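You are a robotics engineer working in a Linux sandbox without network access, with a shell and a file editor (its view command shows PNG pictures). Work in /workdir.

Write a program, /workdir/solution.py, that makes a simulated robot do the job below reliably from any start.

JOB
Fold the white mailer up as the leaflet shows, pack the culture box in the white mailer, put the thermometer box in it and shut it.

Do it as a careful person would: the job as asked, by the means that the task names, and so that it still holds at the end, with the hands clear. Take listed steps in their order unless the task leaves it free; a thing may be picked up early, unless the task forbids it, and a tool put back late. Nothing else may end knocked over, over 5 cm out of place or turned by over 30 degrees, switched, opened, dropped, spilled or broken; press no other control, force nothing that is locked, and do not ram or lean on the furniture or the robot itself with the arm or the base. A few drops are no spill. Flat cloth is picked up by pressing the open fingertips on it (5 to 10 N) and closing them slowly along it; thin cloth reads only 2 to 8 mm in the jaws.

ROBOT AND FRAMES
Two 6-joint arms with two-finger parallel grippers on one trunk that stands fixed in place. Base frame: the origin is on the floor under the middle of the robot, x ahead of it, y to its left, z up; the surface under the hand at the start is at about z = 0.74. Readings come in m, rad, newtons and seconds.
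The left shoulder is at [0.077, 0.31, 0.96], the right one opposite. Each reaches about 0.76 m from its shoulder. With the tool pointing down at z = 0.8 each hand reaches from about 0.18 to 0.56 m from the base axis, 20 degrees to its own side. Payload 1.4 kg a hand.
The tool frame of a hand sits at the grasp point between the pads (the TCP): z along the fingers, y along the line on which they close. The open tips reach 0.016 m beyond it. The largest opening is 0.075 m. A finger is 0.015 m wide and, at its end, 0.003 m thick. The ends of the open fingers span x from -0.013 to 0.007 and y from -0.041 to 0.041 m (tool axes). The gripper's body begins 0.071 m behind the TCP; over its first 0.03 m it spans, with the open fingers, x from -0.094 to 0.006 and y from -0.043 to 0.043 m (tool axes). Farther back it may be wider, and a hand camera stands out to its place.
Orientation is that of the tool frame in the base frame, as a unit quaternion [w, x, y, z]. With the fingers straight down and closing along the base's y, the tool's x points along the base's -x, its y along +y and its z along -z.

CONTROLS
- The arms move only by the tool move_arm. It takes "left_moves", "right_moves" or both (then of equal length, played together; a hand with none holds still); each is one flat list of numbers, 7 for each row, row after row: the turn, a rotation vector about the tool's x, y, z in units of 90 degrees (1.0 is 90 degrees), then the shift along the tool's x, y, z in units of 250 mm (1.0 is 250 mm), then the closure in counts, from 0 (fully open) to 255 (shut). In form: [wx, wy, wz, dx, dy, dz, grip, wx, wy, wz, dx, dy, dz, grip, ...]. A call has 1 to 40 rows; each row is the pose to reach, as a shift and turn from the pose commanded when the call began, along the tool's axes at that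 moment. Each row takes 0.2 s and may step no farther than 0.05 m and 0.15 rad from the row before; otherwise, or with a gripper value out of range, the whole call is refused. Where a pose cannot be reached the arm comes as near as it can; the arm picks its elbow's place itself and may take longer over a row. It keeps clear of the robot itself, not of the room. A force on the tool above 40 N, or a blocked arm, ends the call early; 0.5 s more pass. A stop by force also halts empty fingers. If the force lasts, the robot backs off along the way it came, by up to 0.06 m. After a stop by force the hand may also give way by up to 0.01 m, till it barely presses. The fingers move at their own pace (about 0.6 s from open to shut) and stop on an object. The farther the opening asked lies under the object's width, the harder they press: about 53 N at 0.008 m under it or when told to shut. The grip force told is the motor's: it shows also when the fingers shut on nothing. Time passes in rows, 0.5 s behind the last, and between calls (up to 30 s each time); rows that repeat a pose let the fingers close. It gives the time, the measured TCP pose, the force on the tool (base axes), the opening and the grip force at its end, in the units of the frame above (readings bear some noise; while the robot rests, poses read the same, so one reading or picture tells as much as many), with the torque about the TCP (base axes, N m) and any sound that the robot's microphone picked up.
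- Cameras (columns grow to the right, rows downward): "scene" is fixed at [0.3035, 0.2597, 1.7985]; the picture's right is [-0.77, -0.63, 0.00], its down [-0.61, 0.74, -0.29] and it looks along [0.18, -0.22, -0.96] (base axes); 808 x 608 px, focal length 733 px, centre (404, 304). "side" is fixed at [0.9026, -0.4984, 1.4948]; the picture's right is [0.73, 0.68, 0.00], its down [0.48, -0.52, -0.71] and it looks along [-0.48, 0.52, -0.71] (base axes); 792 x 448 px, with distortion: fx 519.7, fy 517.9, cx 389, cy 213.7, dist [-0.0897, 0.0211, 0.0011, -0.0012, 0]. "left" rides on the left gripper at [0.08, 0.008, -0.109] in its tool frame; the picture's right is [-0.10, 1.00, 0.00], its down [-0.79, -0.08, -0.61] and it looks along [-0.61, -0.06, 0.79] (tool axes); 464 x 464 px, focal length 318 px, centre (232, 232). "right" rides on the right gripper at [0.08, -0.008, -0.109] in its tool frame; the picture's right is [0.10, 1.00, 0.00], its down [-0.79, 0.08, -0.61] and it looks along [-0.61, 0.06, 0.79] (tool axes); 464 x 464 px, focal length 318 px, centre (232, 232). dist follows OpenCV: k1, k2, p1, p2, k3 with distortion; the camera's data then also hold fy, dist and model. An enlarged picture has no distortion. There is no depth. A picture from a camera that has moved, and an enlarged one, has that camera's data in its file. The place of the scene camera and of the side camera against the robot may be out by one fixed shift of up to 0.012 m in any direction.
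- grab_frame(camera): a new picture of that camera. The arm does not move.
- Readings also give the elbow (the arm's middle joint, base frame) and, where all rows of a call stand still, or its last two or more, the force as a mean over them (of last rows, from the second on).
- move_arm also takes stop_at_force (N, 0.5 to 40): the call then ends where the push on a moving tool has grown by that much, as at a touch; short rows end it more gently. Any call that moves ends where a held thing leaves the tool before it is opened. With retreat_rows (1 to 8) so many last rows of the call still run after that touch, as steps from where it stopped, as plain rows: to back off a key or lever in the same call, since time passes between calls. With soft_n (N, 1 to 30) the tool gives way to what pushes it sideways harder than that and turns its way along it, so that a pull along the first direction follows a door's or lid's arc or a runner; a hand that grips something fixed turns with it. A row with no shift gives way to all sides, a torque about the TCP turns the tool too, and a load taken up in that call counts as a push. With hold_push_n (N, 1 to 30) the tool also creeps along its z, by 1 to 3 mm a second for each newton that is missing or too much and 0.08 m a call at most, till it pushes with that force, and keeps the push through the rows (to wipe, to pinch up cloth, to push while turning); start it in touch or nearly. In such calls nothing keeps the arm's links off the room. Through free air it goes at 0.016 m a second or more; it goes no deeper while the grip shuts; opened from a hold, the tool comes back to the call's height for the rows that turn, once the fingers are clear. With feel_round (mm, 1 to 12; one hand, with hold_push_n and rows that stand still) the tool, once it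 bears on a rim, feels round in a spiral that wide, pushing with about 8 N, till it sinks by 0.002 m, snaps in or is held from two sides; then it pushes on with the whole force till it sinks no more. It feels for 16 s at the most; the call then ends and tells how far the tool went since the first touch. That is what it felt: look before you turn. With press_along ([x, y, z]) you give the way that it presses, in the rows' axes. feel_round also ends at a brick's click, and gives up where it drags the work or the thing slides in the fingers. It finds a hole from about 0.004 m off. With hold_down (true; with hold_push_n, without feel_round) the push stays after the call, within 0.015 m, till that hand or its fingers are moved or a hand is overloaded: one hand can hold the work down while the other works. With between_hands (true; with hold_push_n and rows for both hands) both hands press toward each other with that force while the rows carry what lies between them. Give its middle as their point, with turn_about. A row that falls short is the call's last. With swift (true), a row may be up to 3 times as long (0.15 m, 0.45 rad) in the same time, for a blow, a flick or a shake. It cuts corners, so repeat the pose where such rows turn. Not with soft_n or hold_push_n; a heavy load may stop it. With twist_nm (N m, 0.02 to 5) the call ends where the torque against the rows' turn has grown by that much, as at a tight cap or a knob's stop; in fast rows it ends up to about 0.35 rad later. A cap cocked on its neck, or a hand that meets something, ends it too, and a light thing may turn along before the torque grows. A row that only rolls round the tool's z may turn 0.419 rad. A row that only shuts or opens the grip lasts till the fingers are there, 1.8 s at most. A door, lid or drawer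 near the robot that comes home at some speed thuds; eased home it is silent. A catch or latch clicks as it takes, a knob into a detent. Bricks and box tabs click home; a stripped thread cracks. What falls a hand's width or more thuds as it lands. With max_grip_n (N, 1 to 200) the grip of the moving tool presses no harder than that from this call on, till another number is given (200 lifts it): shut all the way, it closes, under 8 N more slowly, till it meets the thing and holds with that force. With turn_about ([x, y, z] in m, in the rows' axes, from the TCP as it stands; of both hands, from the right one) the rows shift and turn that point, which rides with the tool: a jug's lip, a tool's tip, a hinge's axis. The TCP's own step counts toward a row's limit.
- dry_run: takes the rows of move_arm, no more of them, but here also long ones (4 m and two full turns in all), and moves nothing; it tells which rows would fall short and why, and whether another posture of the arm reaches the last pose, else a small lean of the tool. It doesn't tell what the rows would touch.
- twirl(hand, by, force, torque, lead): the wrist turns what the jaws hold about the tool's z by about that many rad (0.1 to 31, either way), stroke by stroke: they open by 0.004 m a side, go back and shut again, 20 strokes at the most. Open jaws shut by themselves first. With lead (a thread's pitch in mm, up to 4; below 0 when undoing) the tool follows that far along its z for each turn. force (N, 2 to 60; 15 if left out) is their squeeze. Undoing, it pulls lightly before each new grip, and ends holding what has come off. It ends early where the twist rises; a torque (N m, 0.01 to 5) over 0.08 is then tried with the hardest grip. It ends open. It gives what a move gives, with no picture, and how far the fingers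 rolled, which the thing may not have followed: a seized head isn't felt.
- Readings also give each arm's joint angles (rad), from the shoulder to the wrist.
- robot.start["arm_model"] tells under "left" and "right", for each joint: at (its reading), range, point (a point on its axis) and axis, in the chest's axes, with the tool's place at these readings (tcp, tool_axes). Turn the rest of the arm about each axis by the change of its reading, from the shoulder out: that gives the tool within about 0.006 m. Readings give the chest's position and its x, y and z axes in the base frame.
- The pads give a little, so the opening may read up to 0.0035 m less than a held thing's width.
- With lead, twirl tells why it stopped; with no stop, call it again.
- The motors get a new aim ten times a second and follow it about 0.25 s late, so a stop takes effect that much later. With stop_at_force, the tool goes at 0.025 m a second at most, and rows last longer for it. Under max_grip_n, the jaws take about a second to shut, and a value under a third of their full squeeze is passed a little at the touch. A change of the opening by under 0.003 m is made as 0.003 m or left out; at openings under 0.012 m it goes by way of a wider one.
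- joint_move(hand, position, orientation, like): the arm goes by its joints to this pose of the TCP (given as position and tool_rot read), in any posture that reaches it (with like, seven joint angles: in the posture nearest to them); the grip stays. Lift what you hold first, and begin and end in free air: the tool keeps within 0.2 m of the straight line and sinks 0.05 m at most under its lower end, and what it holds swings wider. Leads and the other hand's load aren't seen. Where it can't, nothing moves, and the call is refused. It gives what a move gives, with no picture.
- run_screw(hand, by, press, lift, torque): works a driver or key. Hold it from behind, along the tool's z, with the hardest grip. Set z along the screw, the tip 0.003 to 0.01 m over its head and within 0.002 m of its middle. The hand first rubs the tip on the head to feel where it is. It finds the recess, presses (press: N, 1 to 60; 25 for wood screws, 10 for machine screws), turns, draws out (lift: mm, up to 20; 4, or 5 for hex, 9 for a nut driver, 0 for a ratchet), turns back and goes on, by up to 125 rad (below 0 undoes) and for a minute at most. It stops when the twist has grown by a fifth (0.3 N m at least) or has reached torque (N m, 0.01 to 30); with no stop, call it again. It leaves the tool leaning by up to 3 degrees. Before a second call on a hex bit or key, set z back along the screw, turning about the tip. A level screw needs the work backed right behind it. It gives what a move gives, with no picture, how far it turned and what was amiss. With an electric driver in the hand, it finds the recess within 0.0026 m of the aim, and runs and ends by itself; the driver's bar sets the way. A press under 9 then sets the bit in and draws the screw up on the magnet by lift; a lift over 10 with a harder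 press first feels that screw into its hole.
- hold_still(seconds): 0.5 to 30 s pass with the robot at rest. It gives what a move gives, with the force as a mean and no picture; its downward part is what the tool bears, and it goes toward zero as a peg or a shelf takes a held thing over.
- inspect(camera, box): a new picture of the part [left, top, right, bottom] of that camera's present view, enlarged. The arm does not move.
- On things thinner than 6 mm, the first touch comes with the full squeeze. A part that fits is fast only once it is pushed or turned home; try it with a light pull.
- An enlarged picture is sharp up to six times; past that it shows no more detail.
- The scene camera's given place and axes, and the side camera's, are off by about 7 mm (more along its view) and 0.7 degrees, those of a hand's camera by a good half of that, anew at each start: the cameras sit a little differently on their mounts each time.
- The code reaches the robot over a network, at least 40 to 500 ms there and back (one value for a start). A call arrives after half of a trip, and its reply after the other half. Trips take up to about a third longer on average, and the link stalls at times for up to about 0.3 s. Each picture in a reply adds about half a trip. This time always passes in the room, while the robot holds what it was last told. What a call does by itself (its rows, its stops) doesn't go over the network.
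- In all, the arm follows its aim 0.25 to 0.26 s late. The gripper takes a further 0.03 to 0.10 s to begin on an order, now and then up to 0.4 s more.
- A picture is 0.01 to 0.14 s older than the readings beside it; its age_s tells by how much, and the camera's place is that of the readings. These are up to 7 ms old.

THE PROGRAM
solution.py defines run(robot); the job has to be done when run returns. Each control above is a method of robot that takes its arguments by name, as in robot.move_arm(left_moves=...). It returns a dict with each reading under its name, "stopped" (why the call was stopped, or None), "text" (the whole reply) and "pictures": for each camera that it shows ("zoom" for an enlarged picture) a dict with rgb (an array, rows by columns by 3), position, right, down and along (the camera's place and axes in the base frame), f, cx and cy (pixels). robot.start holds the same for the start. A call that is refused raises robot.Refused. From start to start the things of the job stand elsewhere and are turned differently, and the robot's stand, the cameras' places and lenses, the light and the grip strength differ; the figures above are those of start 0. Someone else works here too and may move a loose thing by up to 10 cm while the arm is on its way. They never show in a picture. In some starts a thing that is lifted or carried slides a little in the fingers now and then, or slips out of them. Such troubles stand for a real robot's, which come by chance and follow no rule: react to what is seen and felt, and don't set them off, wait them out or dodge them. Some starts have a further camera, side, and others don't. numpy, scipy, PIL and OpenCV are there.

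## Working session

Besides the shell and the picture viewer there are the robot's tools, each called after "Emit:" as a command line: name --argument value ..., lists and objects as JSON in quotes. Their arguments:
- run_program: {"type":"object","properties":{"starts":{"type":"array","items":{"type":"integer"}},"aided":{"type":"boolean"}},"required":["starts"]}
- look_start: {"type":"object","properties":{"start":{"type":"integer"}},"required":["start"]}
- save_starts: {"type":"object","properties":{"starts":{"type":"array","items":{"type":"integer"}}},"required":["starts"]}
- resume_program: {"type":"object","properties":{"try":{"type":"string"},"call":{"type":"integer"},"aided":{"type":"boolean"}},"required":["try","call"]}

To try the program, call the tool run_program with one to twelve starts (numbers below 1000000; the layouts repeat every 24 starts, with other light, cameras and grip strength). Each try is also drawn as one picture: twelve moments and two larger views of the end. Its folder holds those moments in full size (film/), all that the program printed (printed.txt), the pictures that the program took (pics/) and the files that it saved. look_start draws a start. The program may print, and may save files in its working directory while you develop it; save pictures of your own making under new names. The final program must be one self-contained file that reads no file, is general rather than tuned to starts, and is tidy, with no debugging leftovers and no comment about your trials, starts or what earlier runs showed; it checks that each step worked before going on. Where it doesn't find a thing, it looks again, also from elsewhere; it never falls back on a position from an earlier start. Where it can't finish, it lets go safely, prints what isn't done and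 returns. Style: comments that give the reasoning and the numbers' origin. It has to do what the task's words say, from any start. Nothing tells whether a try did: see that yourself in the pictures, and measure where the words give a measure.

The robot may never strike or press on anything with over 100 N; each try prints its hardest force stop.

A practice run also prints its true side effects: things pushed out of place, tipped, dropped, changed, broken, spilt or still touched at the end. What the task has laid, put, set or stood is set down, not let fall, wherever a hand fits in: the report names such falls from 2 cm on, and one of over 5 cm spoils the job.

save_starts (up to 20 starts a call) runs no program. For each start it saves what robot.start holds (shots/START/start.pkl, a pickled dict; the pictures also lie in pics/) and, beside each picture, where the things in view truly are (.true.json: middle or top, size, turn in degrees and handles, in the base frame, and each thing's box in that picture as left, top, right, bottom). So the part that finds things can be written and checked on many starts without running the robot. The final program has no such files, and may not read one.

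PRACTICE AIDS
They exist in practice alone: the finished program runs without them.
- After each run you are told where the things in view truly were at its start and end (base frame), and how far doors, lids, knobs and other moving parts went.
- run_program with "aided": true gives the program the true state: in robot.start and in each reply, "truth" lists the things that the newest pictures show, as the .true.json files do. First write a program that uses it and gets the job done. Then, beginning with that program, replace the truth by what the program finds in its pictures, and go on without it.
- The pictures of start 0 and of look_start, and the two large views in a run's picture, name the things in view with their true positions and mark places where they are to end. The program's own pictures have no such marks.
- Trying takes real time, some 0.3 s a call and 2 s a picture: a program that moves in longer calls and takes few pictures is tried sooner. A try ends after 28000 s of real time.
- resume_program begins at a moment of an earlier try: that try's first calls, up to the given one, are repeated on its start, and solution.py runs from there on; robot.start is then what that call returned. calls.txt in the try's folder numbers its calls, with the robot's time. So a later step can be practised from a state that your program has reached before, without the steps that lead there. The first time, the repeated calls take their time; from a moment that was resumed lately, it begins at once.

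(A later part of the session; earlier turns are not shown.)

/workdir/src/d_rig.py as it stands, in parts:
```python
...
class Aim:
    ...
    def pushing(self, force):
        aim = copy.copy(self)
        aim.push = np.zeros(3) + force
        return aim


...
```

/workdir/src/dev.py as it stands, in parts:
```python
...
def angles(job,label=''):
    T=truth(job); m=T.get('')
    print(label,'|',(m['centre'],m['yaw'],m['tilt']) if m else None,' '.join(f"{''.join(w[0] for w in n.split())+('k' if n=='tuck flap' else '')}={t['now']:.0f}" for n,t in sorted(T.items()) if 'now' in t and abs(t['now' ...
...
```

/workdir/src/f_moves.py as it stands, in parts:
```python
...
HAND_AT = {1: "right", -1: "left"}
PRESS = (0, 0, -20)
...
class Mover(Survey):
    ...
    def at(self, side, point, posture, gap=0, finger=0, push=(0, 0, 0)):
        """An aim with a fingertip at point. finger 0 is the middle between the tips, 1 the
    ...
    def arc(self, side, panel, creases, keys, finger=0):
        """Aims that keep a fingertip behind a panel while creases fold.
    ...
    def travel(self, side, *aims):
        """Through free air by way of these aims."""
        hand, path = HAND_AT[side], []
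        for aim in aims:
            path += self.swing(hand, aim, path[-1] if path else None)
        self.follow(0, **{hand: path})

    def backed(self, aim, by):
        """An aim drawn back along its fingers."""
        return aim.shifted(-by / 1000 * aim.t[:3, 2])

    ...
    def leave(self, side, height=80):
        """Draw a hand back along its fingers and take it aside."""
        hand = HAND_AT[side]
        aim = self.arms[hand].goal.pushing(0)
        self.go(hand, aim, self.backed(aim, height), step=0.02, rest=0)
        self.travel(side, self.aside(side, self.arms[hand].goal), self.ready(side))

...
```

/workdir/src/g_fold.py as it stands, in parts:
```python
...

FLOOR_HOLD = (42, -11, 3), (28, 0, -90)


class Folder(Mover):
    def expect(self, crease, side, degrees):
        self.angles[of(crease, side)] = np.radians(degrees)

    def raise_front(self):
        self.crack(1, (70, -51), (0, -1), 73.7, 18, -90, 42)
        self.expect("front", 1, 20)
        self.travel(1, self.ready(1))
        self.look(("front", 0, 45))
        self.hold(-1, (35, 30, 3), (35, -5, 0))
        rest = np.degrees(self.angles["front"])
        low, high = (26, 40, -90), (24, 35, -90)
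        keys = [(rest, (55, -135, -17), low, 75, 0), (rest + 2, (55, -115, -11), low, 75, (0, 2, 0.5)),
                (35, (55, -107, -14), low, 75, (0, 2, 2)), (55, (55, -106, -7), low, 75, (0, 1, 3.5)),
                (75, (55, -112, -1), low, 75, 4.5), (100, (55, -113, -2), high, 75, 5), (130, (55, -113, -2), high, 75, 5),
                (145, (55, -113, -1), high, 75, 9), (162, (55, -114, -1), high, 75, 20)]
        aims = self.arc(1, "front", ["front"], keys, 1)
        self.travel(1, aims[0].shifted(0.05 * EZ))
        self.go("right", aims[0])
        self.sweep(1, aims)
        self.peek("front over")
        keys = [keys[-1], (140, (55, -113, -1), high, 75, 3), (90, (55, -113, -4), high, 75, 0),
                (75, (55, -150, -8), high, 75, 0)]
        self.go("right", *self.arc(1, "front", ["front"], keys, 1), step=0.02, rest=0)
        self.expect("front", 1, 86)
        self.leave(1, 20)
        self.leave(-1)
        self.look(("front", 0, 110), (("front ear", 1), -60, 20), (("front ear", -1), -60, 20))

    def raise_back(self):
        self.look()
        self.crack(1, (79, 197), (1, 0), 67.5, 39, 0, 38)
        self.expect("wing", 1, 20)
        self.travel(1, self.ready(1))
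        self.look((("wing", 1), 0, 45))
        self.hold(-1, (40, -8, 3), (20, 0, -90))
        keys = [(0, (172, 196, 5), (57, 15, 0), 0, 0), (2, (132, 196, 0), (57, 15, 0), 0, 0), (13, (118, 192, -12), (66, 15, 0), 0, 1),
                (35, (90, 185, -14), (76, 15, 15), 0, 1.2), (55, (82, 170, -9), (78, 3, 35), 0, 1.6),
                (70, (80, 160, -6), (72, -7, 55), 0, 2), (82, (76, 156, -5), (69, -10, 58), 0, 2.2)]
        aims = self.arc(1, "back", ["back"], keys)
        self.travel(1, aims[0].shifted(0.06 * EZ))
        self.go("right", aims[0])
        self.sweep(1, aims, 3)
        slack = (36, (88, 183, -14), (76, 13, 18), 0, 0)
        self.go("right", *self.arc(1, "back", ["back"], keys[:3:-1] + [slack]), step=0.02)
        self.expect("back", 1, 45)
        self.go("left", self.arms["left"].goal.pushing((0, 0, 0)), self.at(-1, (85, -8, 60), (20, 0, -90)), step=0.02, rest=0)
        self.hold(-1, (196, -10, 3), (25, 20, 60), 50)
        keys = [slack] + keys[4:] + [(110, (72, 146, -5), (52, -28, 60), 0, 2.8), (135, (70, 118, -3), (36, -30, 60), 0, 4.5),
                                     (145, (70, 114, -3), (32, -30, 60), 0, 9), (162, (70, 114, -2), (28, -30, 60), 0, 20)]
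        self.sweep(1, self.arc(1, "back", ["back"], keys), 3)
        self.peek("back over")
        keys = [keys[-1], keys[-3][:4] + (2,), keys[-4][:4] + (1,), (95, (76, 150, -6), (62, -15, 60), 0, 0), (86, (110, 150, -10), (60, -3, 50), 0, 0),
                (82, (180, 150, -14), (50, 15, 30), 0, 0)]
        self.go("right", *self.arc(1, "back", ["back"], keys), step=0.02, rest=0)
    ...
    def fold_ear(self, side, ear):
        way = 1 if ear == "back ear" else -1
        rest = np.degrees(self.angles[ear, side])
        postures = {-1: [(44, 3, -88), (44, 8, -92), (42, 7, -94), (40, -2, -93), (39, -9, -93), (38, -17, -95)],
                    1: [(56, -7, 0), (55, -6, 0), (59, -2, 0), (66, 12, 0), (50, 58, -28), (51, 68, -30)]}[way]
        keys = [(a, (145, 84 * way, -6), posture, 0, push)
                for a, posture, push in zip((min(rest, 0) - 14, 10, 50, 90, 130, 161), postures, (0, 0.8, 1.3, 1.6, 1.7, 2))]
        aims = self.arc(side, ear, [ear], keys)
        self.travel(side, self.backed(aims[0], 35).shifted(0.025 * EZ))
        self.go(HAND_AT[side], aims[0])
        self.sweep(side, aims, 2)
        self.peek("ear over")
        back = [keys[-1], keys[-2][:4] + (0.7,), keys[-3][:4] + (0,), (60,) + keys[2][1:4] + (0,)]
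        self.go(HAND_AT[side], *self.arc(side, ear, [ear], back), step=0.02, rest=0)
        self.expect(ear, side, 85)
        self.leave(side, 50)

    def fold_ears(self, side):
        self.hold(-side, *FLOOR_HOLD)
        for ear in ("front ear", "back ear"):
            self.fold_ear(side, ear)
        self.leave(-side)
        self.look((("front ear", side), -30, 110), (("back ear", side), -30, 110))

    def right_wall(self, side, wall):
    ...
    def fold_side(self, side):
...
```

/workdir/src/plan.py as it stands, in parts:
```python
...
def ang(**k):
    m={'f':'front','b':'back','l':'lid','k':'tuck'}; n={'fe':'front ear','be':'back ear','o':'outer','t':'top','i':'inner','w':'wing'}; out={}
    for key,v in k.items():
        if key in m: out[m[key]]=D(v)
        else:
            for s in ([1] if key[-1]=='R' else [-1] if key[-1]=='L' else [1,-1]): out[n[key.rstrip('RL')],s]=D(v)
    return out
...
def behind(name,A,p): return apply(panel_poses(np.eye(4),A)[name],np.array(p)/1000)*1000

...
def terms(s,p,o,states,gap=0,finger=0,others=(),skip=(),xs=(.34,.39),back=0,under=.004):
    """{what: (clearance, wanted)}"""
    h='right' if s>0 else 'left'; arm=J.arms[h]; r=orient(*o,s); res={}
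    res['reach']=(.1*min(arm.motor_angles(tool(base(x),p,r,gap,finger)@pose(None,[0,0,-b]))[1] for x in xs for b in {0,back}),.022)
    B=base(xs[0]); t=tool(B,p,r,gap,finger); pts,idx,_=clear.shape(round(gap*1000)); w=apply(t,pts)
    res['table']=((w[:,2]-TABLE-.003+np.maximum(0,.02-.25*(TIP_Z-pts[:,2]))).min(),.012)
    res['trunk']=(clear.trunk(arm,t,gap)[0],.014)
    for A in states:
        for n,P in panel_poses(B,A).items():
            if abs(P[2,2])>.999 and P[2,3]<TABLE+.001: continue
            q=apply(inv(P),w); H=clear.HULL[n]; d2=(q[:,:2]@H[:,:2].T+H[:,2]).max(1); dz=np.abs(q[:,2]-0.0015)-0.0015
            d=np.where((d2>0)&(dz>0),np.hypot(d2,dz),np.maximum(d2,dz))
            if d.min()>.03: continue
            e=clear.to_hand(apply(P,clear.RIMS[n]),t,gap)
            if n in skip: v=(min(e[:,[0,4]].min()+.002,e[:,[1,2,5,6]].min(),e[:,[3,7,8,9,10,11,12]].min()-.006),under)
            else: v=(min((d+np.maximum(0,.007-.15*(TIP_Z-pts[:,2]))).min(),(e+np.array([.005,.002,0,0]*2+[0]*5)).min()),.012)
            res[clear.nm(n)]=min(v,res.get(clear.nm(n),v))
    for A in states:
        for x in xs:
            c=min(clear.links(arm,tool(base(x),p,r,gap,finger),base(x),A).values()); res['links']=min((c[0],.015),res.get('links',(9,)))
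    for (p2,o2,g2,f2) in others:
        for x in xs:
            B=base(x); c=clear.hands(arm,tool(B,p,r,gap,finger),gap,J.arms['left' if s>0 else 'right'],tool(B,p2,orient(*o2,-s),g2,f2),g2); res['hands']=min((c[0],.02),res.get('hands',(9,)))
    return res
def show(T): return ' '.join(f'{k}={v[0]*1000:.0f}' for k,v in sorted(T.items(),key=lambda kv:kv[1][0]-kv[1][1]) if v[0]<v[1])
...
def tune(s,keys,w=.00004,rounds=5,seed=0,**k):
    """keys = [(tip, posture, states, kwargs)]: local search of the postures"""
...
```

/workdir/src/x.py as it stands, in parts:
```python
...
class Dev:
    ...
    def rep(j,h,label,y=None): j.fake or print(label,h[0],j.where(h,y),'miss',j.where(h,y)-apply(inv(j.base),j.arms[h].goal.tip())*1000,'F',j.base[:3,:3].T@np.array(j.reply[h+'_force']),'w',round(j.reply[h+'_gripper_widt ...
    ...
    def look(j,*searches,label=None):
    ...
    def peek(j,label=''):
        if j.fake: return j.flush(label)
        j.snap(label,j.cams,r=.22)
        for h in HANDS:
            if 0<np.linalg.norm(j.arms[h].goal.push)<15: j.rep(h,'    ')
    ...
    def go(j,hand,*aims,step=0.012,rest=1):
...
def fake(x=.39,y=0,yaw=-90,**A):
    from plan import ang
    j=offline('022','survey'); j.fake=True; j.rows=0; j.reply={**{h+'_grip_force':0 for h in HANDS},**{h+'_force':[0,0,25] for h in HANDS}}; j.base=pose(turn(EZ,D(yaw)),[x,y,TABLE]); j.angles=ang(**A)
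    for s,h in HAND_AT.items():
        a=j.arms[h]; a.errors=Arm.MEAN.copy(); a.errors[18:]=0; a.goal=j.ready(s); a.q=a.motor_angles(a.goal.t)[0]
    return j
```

```bash
cd /workdir; cat > /tmp/p8.py <<'E'
import sys; sys.path.insert(0,'/workdir/src')
from plan import *
def oth(name,A,p,o,g=0,f=0):
    q=behind((name,-1),A,(-p[0],p[1],p[2])); return (q,o,g,-f)
others=dict(fe=oth('front ear',ang(f=89,fe=161),(145,-84,-6),(38,-17,-95)),be=oth('back ear',ang(b=86,be=161),(145,84,-6),(51,68,-30)),s70=oth('inner',ang(o=89,t=92,i=70),(215,-18,-1),(26,90,0),.024,1),s38=oth('inner',ang(o=88,t=92,i=38),(215,-18,-1),(28,62,0),.056,1),s0=oth('inner',ang(o=88,t=88,i=33),(192,-18,-1),(29,52,0),.048,1))
def ev(p,o,g=0,f=0,skip=()):
    out=[]
    for st in (dict(),dict(o=90,t=80,i=99)):
        out.append(show(terms(1,p,o,[ang(f=90,b=90,l=0,fe=90,be=90,w=18,**st)],gap=g,finger=f,skip=skip)))
    h={k:round(1000*terms(1,p,o,[],gap=g,finger=f,others=[v])['hands'][0]) for k,v in others.items()}
    print(p,o,out,h)
for a in eval(sys.argv[1]): ev(*a)
E
python /tmp/p8.py "[((42,-11,3),(28,0,-90)),((42,-28,3),(28,0,-90)),((48,-28,3),(26,0,-90)),((50,-30,3),(24,0,-90)),((45,-25,3),(28,5,-90)),((45,-61.5,3),(28,0,-90),.003,0,('front',)),((50,-61.5,3),(25,0,-90),.003,0,('front',)),((55,-61.5,25),(35,0,-90),.003,0,('front',)),((100,-10,25),(26,90,0),.01,0,(('inner',1),('outer',1),('top',1),('front ear',1),('back ear',1)))]"
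```

```text
(42, -11, 3) (28, 0, -90) ['links=-13 front=9', 'links=-13 front=9 inner+=11 top+=11'] {'fe': 27, 'be': 13, 's70': 30, 's38': 53, 's0': 60}
(42, -28, 3) (28, 0, -90) ['links=-5 front=9', 'links=-5 front=9 inner+=11 top+=11'] {'fe': 27, 'be': 13, 's70': 18, 's38': 52, 's0': 60}
(48, -28, 3) (26, 0, -90) ['links=-5 front=10', 'links=-5 inner+=8 top+=9 front=10'] {'fe': 29, 'be': 15, 's70': 17, 's38': 52, 's0': 60}
(50, -30, 3) (24, 0, -90) ['links=-3 front=8', 'links=-3 front=8 inner+=9 top+=10'] {'fe': 28, 'be': 13, 's70': 12, 's38': 46, 's0': 60}
(45, -25, 3) (28, 5, -90) ['links=-2 front=8', 'links=-2 inner+=8 front=8 top+=9'] {'fe': 30, 'be': 15, 's70': 16, 's38': 54, 's0': 60}
(45, -61.5, 3) (28, 0, -90) ['front=-2', 'front=-2 inner+=8 top+=9'] {'fe': 31, 'be': 15, 's70': 5, 's38': 55, 's0': 60}
(50, -61.5, 3) (25, 0, -90) ['front=0 front ear+=12', 'inner+=7 front=0 top+=9 front ear+=12'] {'fe': 30, 'be': 10, 's70': 2, 's38': 54, 's0': 60}
(55, -61.5, 25) (35, 0, -90) ['front ear+=7 front=2', 'inner+=3 top+=3 front ear+=7 outer+=8 front=2'] {'fe': 52, 'be': 37, 's70': 32, 's38': 60, 's0': 60}
(100, -10, 25) (26, 90, 0) ['wing+=4 lid=9 links=15', 'wing+=4 lid=9 outer+=2 inner+=2 links=15'] {'fe': 60, 'be': 29, 's70': 10, 's38': 57, 's0': 60}
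```

```bash
cd /workdir; cat > /tmp/p5.py <<'E'
import sys; sys.path.insert(0,'/workdir/src')
from plan import *
hold=[((-48,-61.5,22),(33,0,-90),.003,0)]
if sys.argv[1]=='f':
    K=[]
    for a,po in zip((-54,-20,10,50,90,130,161),[(44,3,-88),(44,3,-88),(44,8,-92),(42,7,-94),(40,-2,-93),(39,-5,-93),(38,-5,-95)]):
        A=ang(f=90,b=88,be=-14,w=18,feL=-40,feR=a); K.append((behind(('front ear',1),A,(145,-84,-6)),po,[A],dict(skip=(('front ear',1),),under=0.002)))
    tune(1,K,others=hold)
else:
    K=[]
    for a,po in zip((-28,10,50,90,130,161),[(56,-7,0),(55,-6,0),(59,-2,0),(66,12,0),(50,58,-28),(51,68,-30)]):
        A=ang(f=90,b=86,fe=88,w=18,beL=-14,beR=a); K.append((behind(('back ear',1),A,(145,84,-6)),po,[A],dict(skip=(('back ear',1),),under=0.002)))
    tune(1,K,others=hold)
E
(python /tmp/p5.py f > /tmp/o1 &  python /tmp/p5.py b > /tmp/o2; wait); cat /tmp/o1 /tmp/o2
```

```text
   [ 120. -102.   24.] (51, -9, -97) front ear+=-1
   [140. -84.  24.] (50, -11, -98) front ear+=-1
   [146. -61.  24.] (47, -3, -97) front ear+=2
   [135. -32.  24.] (44, -3, -96) 
   [108. -16.  24.] (42, 0, -94) 
   [ 77. -22.  24.] (42, -2, -97) front ear+=1 links=15
   [ 60. -40.  24.] (39, -8, -104) front=8 front ear+=-2 links=14
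   [136.  91.  22.] (52, 0, -2) back ear+=-0
   [146.  63.  24.] (56, 3, -7) 
   [135.  33.  26.] (59, 14, -8) 
   [108.  18.  27.] (59, 34, -2) wing+=12
   [77. 24. 27.] (40, 71, -30) front ear+=10 lid=12 front=12
   [60. 41. 25.] (51, 65, -30) front=11
```

```bash
cd /workdir; python - <<'E'
p='src/plan.py'; s=open(p).read()
s=s.replace("if n in skip: v=(min(e[:,[0,4]].min()+.002,","if n in skip: v=(min(3*d[pts[:,2]<TIP_Z-.006].min()-.003,e[:,[0,4]].min()+.002,")
open(p,'w').write(s)
E
sed -i 's/\[(44,3,-88),(44,3,-88),(44,8,-92)/[(26,40,-90),(32,28,-90),(42,14,-92)/; s/\[(56,-7,0),(55,-6,0)/[(40,-30,0),(50,-8,0)/' /tmp/p5.py; (python /tmp/p5.py f > /tmp/o1 &  python /tmp/p5.py b > /tmp/o2; wait); cat /tmp/o1 /tmp/o2
```

```text
   [ 120. -102.   24.] (19, 48, -78) front ear+=-6
   [140. -84.  24.] (29, 42, -78) 
   [146. -61.  24.] (38, 22, -84) 
   [135. -32.  24.] (46, 15, -85) front ear+=2
   [108. -16.  24.] (47, 9, -83) 
   [ 77. -22.  24.] (47, 2, -82) front ear+=1
   [ 60. -40.  24.] (42, -5, -87) front=6 links=13 front ear+=0
   [136.  91.  22.] (64, -2, -5) back ear+=-4
   [146.  63.  24.] (62, -12, -14) back ear+=1
   [135.  33.  26.] (60, 5, -13) 
   [108.  18.  27.] (61, 29, -7) table=11 wing+=11
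   [77. 24. 27.] (43, 62, -34) front ear+=8 back ear+=0 wing+=11
   [60. 41. 25.] (51, 65, -30) front=11
```

```bash
cd /workdir; python - <<'E'
p='src/g_fold.py'; s=open(p).read()
old=s[s.index("        postures = {-1:"):s.index("        aims = self.arc(side, ear")]
new='''        postures = {-1: [(25, 45, -80), (38, 22, -84), (45, 14, -86), (46, 8, -86), (45, 2, -88), (41, -5, -94)],
                    1: [(58, -10, -8), (60, -8, -10), (60, 6, -10), (60, 29, -7), (43, 62, -32), (51, 65, -30)]}[way]
        keys = [(a, (x, 84 * way, -6), posture, 0, push) for a, x, posture, push in zip(
            (min(rest, 0) - 11, 10, 50, 90, 130, 161), (152, 146, 145, 145, 145, 145), postures, (0, 0.8, 1.3, 1.6, 1.7, 2))]
'''
s=s.replace(old,new)
s=s.replace("self.hold(-side, *FLOOR_HOLD)","self.hold_front(-side)").replace("self.leave(-side)","self.leave_front(-side)")
s=s.replace("FLOOR_HOLD = (42, -11, 3), (28, 0, -90)\n\n\n","")
s=s.replace('''    def raise_front(self):''','''    def hold_front(self, side):
        hand, posture = HAND_AT[side], (33, 0, -90)
        aim = self.at(side, (48, -64, 22), posture, 36)
        self.travel(side, self.backed(aim, 75))
        self.go(hand, aim, step=0.016)
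        aim = self.at(side, (48, -61.5, 22), posture)
        self.go(hand, aim, rest=2)
        self.go(hand, aim.pushing(PRESS))
        self.rep(hand, "holding")
        self.expect("front", side, 90)

    def leave_front(self, side):
        aim = self.at(side, (48, -62, 22), (33, 0, -90), 24)
        self.go(HAND_AT[side], self.arms[HAND_AT[side]].goal.pushing(0), aim, rest=1)
        self.leave(side, 75)

    def raise_front(self):''')
s=s.replace('''        self.hold(-1, (40, -8, 3), (20, 0, -90))''','''        self.hold(-1, (40, -18, 3), (20, 0, -90))''').replace("self.at(-1, (85, -8, 60), (20, 0, -90))","self.at(-1, (85, -18, 60), (20, 0, -90))")
s=s.replace('''        self.peek("ear over")\n''','''        self.rep(HAND_AT[side], self.ang(*self.watch))\n''')
open(p,'w').write(s)
E
cat > /tmp/p6.py <<'E'
import sys; sys.path.insert(0,'/workdir/src')
from x import *
for x in (.345,.40):
    print('x',x)
    j=fake(x,f=88); j.raise_back(); j.angles.update(__import__('plan').ang(f=88,b=85,fe=-40,be=-14)); j.fold_ears(1); j.fold_ears(-1)
    j.hold_front(1); j.right_wall(-1,'back'); j.leave_front(1); j.look()
    j.fold_side(1); j.expect('back',1,88); j.fold_side(-1)
E
python /tmp/p6.py | cut -c1-400
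```

```text
x 0.345
-- raise_back50 
-- raise_back54 
-- back over r:wing+=-3(f+2 sweep76 back37)
-- raise_back78 
-- fold_ears102 l:front=-2(f-1 hold_front14 ); r:front ear+=-3(f+1 fold_ear93 beR110); r:wing+=-1(rail sweep76 beR123)
-- fold_ears102 l:front ear-=-3(f-1 sweep76 beL110)
-- <module>6 
-- fold_side126 r:wing+=1(f+2 crack157 ); r:front ear+=-2(f+3 crack162 ); r:back ear+=1(f+2 crack162 )
-- fold_side169 r:outer+=1(f-1 fold_side141 iR70 oR89 tR92); r:top+=2(f-1 fold_side141 iR70 oR89 tR92); r:front ear+=-4(f-1 fold_side150 )
-- fold_side126 l:front ear-=-2(f-3 crack162 ); l:back ear-=2(f-2 crack162 )
-- fold_side169 l:outer-=1(f+1 fold_side141 iL70 oL89 tL92); l:top-=2(f+1 fold_side141 iL70 oL89 tL92); l:front ear-=-4(f+1 fold_side150 ); l:tuck*=3(J5 fold_side162 )
x 0.4
-- raise_back50 
-- raise_back54 
-- back over r:wing+=-3(f+2 sweep76 back37)
-- raise_back78 
!! reach -0.0 ('right', 13) of 14 call fold_ear88
!! reach 0.06 ('right', 0) of 5 call fold_ear89
-- fold_ears102 l:front=-2(f-1 hold_front14 ); r:front ear+=-3(f+1 sweep76 beR110); r:wing+=-1(rail sweep76 beR123)
!! reach -0.0 ('left', 13) of 14 call fold_ear88
!! reach 0.06 ('left', 0) of 5 call fold_ear89
-- fold_ears102 l:front ear-=-3(f-1 sweep76 beL110)
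-- <module>6 
-- fold_side126 r:wing+=1(f+2 crack157 ); r:front ear+=-2(f+3 crack162 ); r:back ear+=1(f+2 crack162 )
-- fold_side169 r:outer+=1(f-1 fold_side141 iR70 oR89 tR92); r:top+=2(f-1 fold_side141 iR70 oR89 tR92); r:front ear+=-4(f-1 fold_side150 )
-- fold_side126 l:front ear-=-2(f-3 crack162 ); l:back ear-=2(f-2 crack162 )
-- fold_side169 l:outer-=1(f+1 fold_side141 iL70 oL89 tL92); l:top-=2(f+1 fold_side141 iL70 oL89 tL92); l:front ear-=-4(f+1 fold_side150 ); l:tuck*=2(J5 fold_side162 )
```

```bash
cd /workdir; ls src; wc -l src/*.py; cat solution.py
```

```text
__pycache__
a_base.py
b_model.py
c_see.py
c_shape.py
clear.py
d_rig.py
dev.py
dev0.py
e_survey.py
f_moves.py
g_fold.py
kin0.py
plan.py
t_blank.py
t_cal.py
t_cal2.py
t_fing.py
t_fr.py
t_fr2.py
t_grip.py
t_kin.py
t_shape.py
t_util.py
x.py
   137 src/a_base.py
   126 src/b_model.py
   212 src/c_see.py
   154 src/c_shape.py
    85 src/clear.py
   264 src/d_rig.py
    45 src/dev.py
    41 src/dev0.py
   117 src/e_survey.py
   163 src/f_moves.py
   169 src/g_fold.py
    13 src/kin0.py
   115 src/plan.py
    10 src/t_blank.py
    22 src/t_cal.py
    32 src/t_cal2.py
    57 src/t_fing.py
     9 src/t_fr.py
    17 src/t_fr2.py
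    18 src/t_grip.py
    12 src/t_kin.py
    15 src/t_shape.py
     5 src/t_util.py
    94 src/x.py
  1932 total
import sys; sys.path.insert(0,'/workdir/src')
from x import *
def run(robot):
    j=load(robot,'039','walls'); j.cams=('side',)
    j.watch=('right wall top','right inner wall')
    j.fold_side(1); dev.save(j,'side1')
    j.watch=('left wall top','left inner wall')
    j.fold_side(-1); dev.save(j,'sides')
```

```bash
cd /workdir/src; cat a_base.py b_model.py
```

```text
import copy

import cv2
import numpy as np
from scipy.optimize import least_squares
from scipy.spatial.transform import Rotation

HANDS = ("left", "right")
SIDE = {"left": 1.0, "right": -1.0}
EX, EY, EZ = np.eye(3)
TABLE = 0.74


def unit(v):
    v = np.asarray(v, float)
    return v / np.linalg.norm(v)


def turn(axis, angle):
    """Rotation matrix about a unit axis."""
    x, y, z = axis
    k = np.array([[0, -z, y], [z, 0, -x], [-y, x, 0]], float)
    return np.eye(3) + np.sin(angle) * k + (1 - np.cos(angle)) * (k @ k)


def rotmat(v):
    a = np.linalg.norm(v)
    return turn(np.asarray(v) / a, a) if a > 1e-12 else np.eye(3)


def rotvec(r):
    return Rotation.from_matrix(r).as_rotvec()


def pose(r=None, p=None):
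    t = np.eye(4)
    if r is not None:
        t[:3, :3] = r
    if p is not None:
        t[:3, 3] = p
    return t


def inv(t):
    return pose(t[:3, :3].T, -t[:3, :3].T @ t[:3, 3])


def apply(t, p):
    return np.asarray(p, float) @ t[:3, :3].T + t[:3, 3]


def twist(v):
    """Pose from six numbers: a rotation vector and a shift."""
    return pose(rotmat(v[:3]), v[3:6])


def about(point, axis, angle):
    r = turn(axis, angle)
    return pose(r, np.asarray(point, float) - r @ point)


def frame(z, x):
    """Tool axes with the fingers along z and the camera's side towards x."""
    z = unit(z)
    x = unit(np.asarray(x, float) - z * np.dot(x, z))
    return np.stack([x, np.cross(z, x), z], 1)


def blend(a, b, s):
    r = a[:3, :3] @ rotmat(s * rotvec(a[:3, :3].T @ b[:3, :3]))
    return pose(r, a[:3, 3] + s * (b[:3, 3] - a[:3, 3]))


def apart(a, b):
    """Distance and angle between two poses."""
    c = (np.trace(a[:3, :3].T @ b[:3, :3]) - 1) / 2
    return np.linalg.norm(a[:3, 3] - b[:3, 3]), np.arccos(np.clip(c, -1, 1))


def wrap(a):
    return (a + np.pi) % (2 * np.pi) - np.pi


# ---------------------------------------------------------------- the arms
# The links are those of robot.start["arm_model"], turned to the joint angles
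# Q_REF: upper arm upright, forearm level, fingers straight down.
Q_REF = np.array([0, 0, np.pi / 2, np.pi / 2, np.pi / 2, 0])
Q_MIN = np.array([-2.583, -1.536, 0.035, -1.536, 0.035, -2.059])
Q_MAX = np.array([3.019, 2.059, 3.054, 1.536, 3.107, 2.059])
R_DOWN = np.diag([-1.0, 1.0, -1.0])
WRIST_IN_TOOL = np.array([-0.044, 0.0, -0.1663])
UPPER, FORE, FORE_BEND = 0.264, np.hypot(0.245, 0.06), np.arctan2(0.06, 0.245)


def joint_lines(hand):
    s = SIDE[hand]
    points = np.array([[0.06, 0.3 * s, 0.96], [0.08, 0.3 * s, 0.96], [0.08, 0.3 * s, 1.224],
                       [0.325, 0.3 * s, 1.284], [0.325, 0.3 * s, 1.21], [0.325, 0.3 * s, 1.21]])
    axes = np.array([-s * EZ, EY, EY, EY, s * EX, s * EZ])
    return points, axes


LINES = {hand: joint_lines(hand) for hand in HANDS}


def forward(hand, q):
    """Tool pose, and the joints' points and axes, at the joint angles q."""
    points, axes = LINES[hand]
    r, p = np.eye(3), np.zeros(3)
    pts, axs = np.zeros((6, 3)), np.zeros((6, 3))
    for i in range(6):
        pts[i], axs[i] = r @ points[i] + p, r @ axes[i]
        r = r @ turn(axes[i], q[i] - Q_REF[i])
        p = pts[i] - r @ points[i]
    r = r @ R_DOWN
    return pose(r, pts[5] - r @ WRIST_IN_TOOL), pts, axs


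def inverse(hand, t):
    """Joint angles (elbow up) for a tool pose, and the least margin to a limit in rad."""
    s = SIDE[hand]
    w = apply(t, WRIST_IN_TOOL) - LINES[hand][0][0]
    yaw = np.arctan2(w[1], w[0])
    m = turn(EZ, -yaw) @ t[:3, :3] @ R_DOWN
    pitch = np.arctan2(m[0, 2], m[2, 2])
    lean = -np.arcsin(np.clip(m[1, 2], -1, 1))
    roll = np.arctan2(m[1, 0], m[1, 1])
    x = np.hypot(w[0], w[1]) - 0.02 + 0.074 * np.sin(pitch)
    z = w[2] + 0.074 * np.cos(pitch)
    d = np.hypot(x, z)
    spare = UPPER + FORE - d
    d = np.clip(d, 0.02, UPPER + FORE - 1e-6)
    q2 = np.arctan2(x, z) - np.arccos((UPPER ** 2 + d * d - FORE ** 2) / (2 * UPPER * d))
    q3 = np.pi - np.arccos((UPPER ** 2 + FORE ** 2 - d * d) / (2 * UPPER * FORE)) + FORE_BEND
    q = np.array([-s * yaw, q2, q3, pitch - q2 - q3 + np.pi, s * lean + np.pi / 2, s * roll])
    # A stretched elbow counts as a limit too: 0.01 m of spare reach is worth 0.1 rad.
    return q, min((q - Q_MIN).min(), (Q_MAX - q).min(), 10 * spare)
from a_base import *


# -------------------------------------------------------------- the mailer
# Mailer frame: origin in the middle of the floor panel's underside, x along the
# floor, y towards the lid. The outline (mm) was traced from a rectified picture
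# of the blank. Each panel is a stiff plate; its crease lies at half thickness.
BOARD = 0.003
FRONT_Y, SIDE_X, WALL = 0.0615, 0.1033, 0.063


def both_halves(half):
    """A polygon that is symmetric about x = 0, from its half at x > 0."""
    return half + [(-x, y) for x, y in reversed(half)]


def make_panels():
    """name: (parent, point on the crease, crease axis, outline), all in the flat blank."""
    notch = [(11.1, -124.7), (9.8, -119.4), (5.9, -115.4), (1.5, -114.0)]
    table = {
        "floor": (None, (0, 0), EX, both_halves([(103.3, -61.5), (103.3, 61.5)])),
        "front": ("floor", (0, -61.5), -EX, both_halves(notch[::-1] + [(101, -124.7), (101, -61.5)])),
        "back": ("floor", (0, 61.5), EX, both_halves([(101, 61.5), (101, 125.5)])),
        "lid": ("back", (0, 124.5), EX, both_halves([(93, 124.5), (93, 245.5)])),
        "tuck": ("lid", (0, 244.1), EX, both_halves(
            [(87.6, 244.1), (87.7, 280), (86, 288.4), (81.3, 295.3), (74.2, 300.1), (66, 302)])),
    }
    ear = [(100, 65.1), (154, 65.1), (157.9, 69), (157.9, 106.8), (133, 120.6), (100, 122.6)]
    tab = [(234.9, 20.3), (238, 22.5), (238, 42.3), (234.9, 44.6), (234.9, 55.9), (173, 58.7)]
    wing = [(92.2, 128.2), (101.5, 129.3), (110.3, 133.4), (119.3, 140.3), (128.9, 150.7),
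            (146.6, 178.5), (146.5, 219), (92.2, 238.6)]
    outer = [(103.3, 61.5), (109.7, 63.2), (167.5, 63.2)]
    for s in (1, -1):
        for name, parent, x, outline in [
                ("outer", "floor", 103.3, outer + [(x, -y) for x, y in outer[::-1]]),
                ("top", ("outer", s), 166.3, [(166.3, 58.7), (173, 58.7), (173, -58.7), (166.3, -58.7)]),
                ("inner", ("top", s), 173.0, tab + [(x, -y) for x, y in tab[::-1]]),
                ("front ear", "front", 100.0, [(x, -y) for x, y in ear]),
                ("back ear", "back", 100.0, ear),
                ("wing", "lid", 92.2, wing)]:
            table[name, s] = (parent, (s * x, 0), -s * EY, [(s * x, y) for x, y in outline])
    panels = {}
    for name, (parent, point, axis, outline) in table.items():
        outline = np.array(outline, float) / 1000
        after = np.roll(outline, -1, 0)
        if np.sum(outline[:, 0] * after[:, 1] - outline[:, 1] * after[:, 0]) < 0:
            outline = outline[::-1]
        panels[name] = (parent, np.array([point[0] / 1000, point[1] / 1000, BOARD / 2]), axis, outline)
    return panels


PANELS = make_panels()
CREASES = [name for name in PANELS if name != "floor"]
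SLOTS = [np.array([(x - 2.3, y + 13), (x + 2.3, y + 13), (x + 2.3, y - 13), (x - 2.3, y - 13)]) / 1000
         for x in (-97.2, 97.2) for y in (-32.5, 32.5)]


def panel_poses(base, angles):
    """For each panel, the pose that takes points of the flat blank to their places."""
    poses = {"floor": base}
    for name in CREASES:
        parent, point, axis, _ = PANELS[name]
        a = angles.get(name, 0.0)
        poses[name] = poses[parent] @ about(point, axis, a) if a else poses[parent]
    return poses


def inside(outline, pts):
    """Which of the points (..., 2) lie inside a polygon."""
    x, y = pts[..., 0], pts[..., 1]
    result = np.zeros(x.shape, bool)
    for (x0, y0), (x1, y1) in zip(outline, np.roll(outline, -1, 0)):
        if y0 != y1:
            result ^= ((y0 > y) != (y1 > y)) & (x < x0 + (y - y0) * (x1 - x0) / (y1 - y0))
    return result


def along_outline(outline, step):
    """Evenly spread points on a polygon, with the outward normals."""
    pts, normals = [], []
    for a, b in zip(outline, np.roll(outline, -1, 0)):
        length = np.linalg.norm(b - a)
        if length < 0.004:
            continue
        n = max(1, int(round(length / step)))
        pts += [a + (b - a) * (i + 0.5) / n for i in range(n)]
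        normals += [np.array([b[1] - a[1], a[0] - b[0]]) / length] * n
    return np.array(pts), np.array(normals)


def blank_outline(step):
    """Points and outward normals on the rim of the flat blank's upper face, slots included."""
    found = [along_outline(p[3], step) for p in PANELS.values()] + [along_outline(s, step) for s in SLOTS]
    pts, normals = (np.concatenate(c) for c in zip(*found))
    free = np.ones(len(pts), bool)
    for p in PANELS.values():
        free &= ~inside(p[3], pts + 0.0035 * normals)
    for s in SLOTS:
        free |= inside(s, pts + 0.0035 * normals)
    pts, normals = pts[free], normals[free]
    return np.c_[pts, np.full(len(pts), BOARD)], np.c_[normals, np.zeros(len(pts))]


# --------------------------------------------------------------- the hands
TIP_Z, OPEN = 0.016, 0.075


def box_corners(xs, ys, zs):
    return np.array([(x, y, z) for x in xs for y in ys for z in zs], float)


def hand_parts(opening):
    """Convex pieces of a hand (tool frame), measured in pictures of it from three sides."""
    h = 500 * opening
    parts = []
    for s in (1, -1):
        # A finger is a wedge: (x from, x to, z, thickness) in mm.
        cuts = [(-6, 6.5, 16, 3), (-26, 6.5, -7, 7.5), (-66, 7, -42, 18), (-97, 7, -64, 24), (-97, 7, -73, 24)]
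        for pair in zip(cuts, cuts[1:]):
            parts.append(np.concatenate([box_corners((a, b), (s * h, s * (h + t)), (z,)) for a, b, z, t in pair]))
    parts.append(box_corners((-98, 8), (-max(49, h + 24), max(49, h + 24)), (-96, -71)))
    parts.append(box_corners((-92, -12), (-32, 32), (-150, -96)))
    parts.append(box_corners((-78, -10), (-38, 38), (-215, -150)))
    parts.append(box_corners((-14, 80), (-14, 14), (-128, -114)))
    parts.append(box_corners((72, 108), (-22, 22), (-140, -104)))
    return [p / 1000 for p in parts]
```

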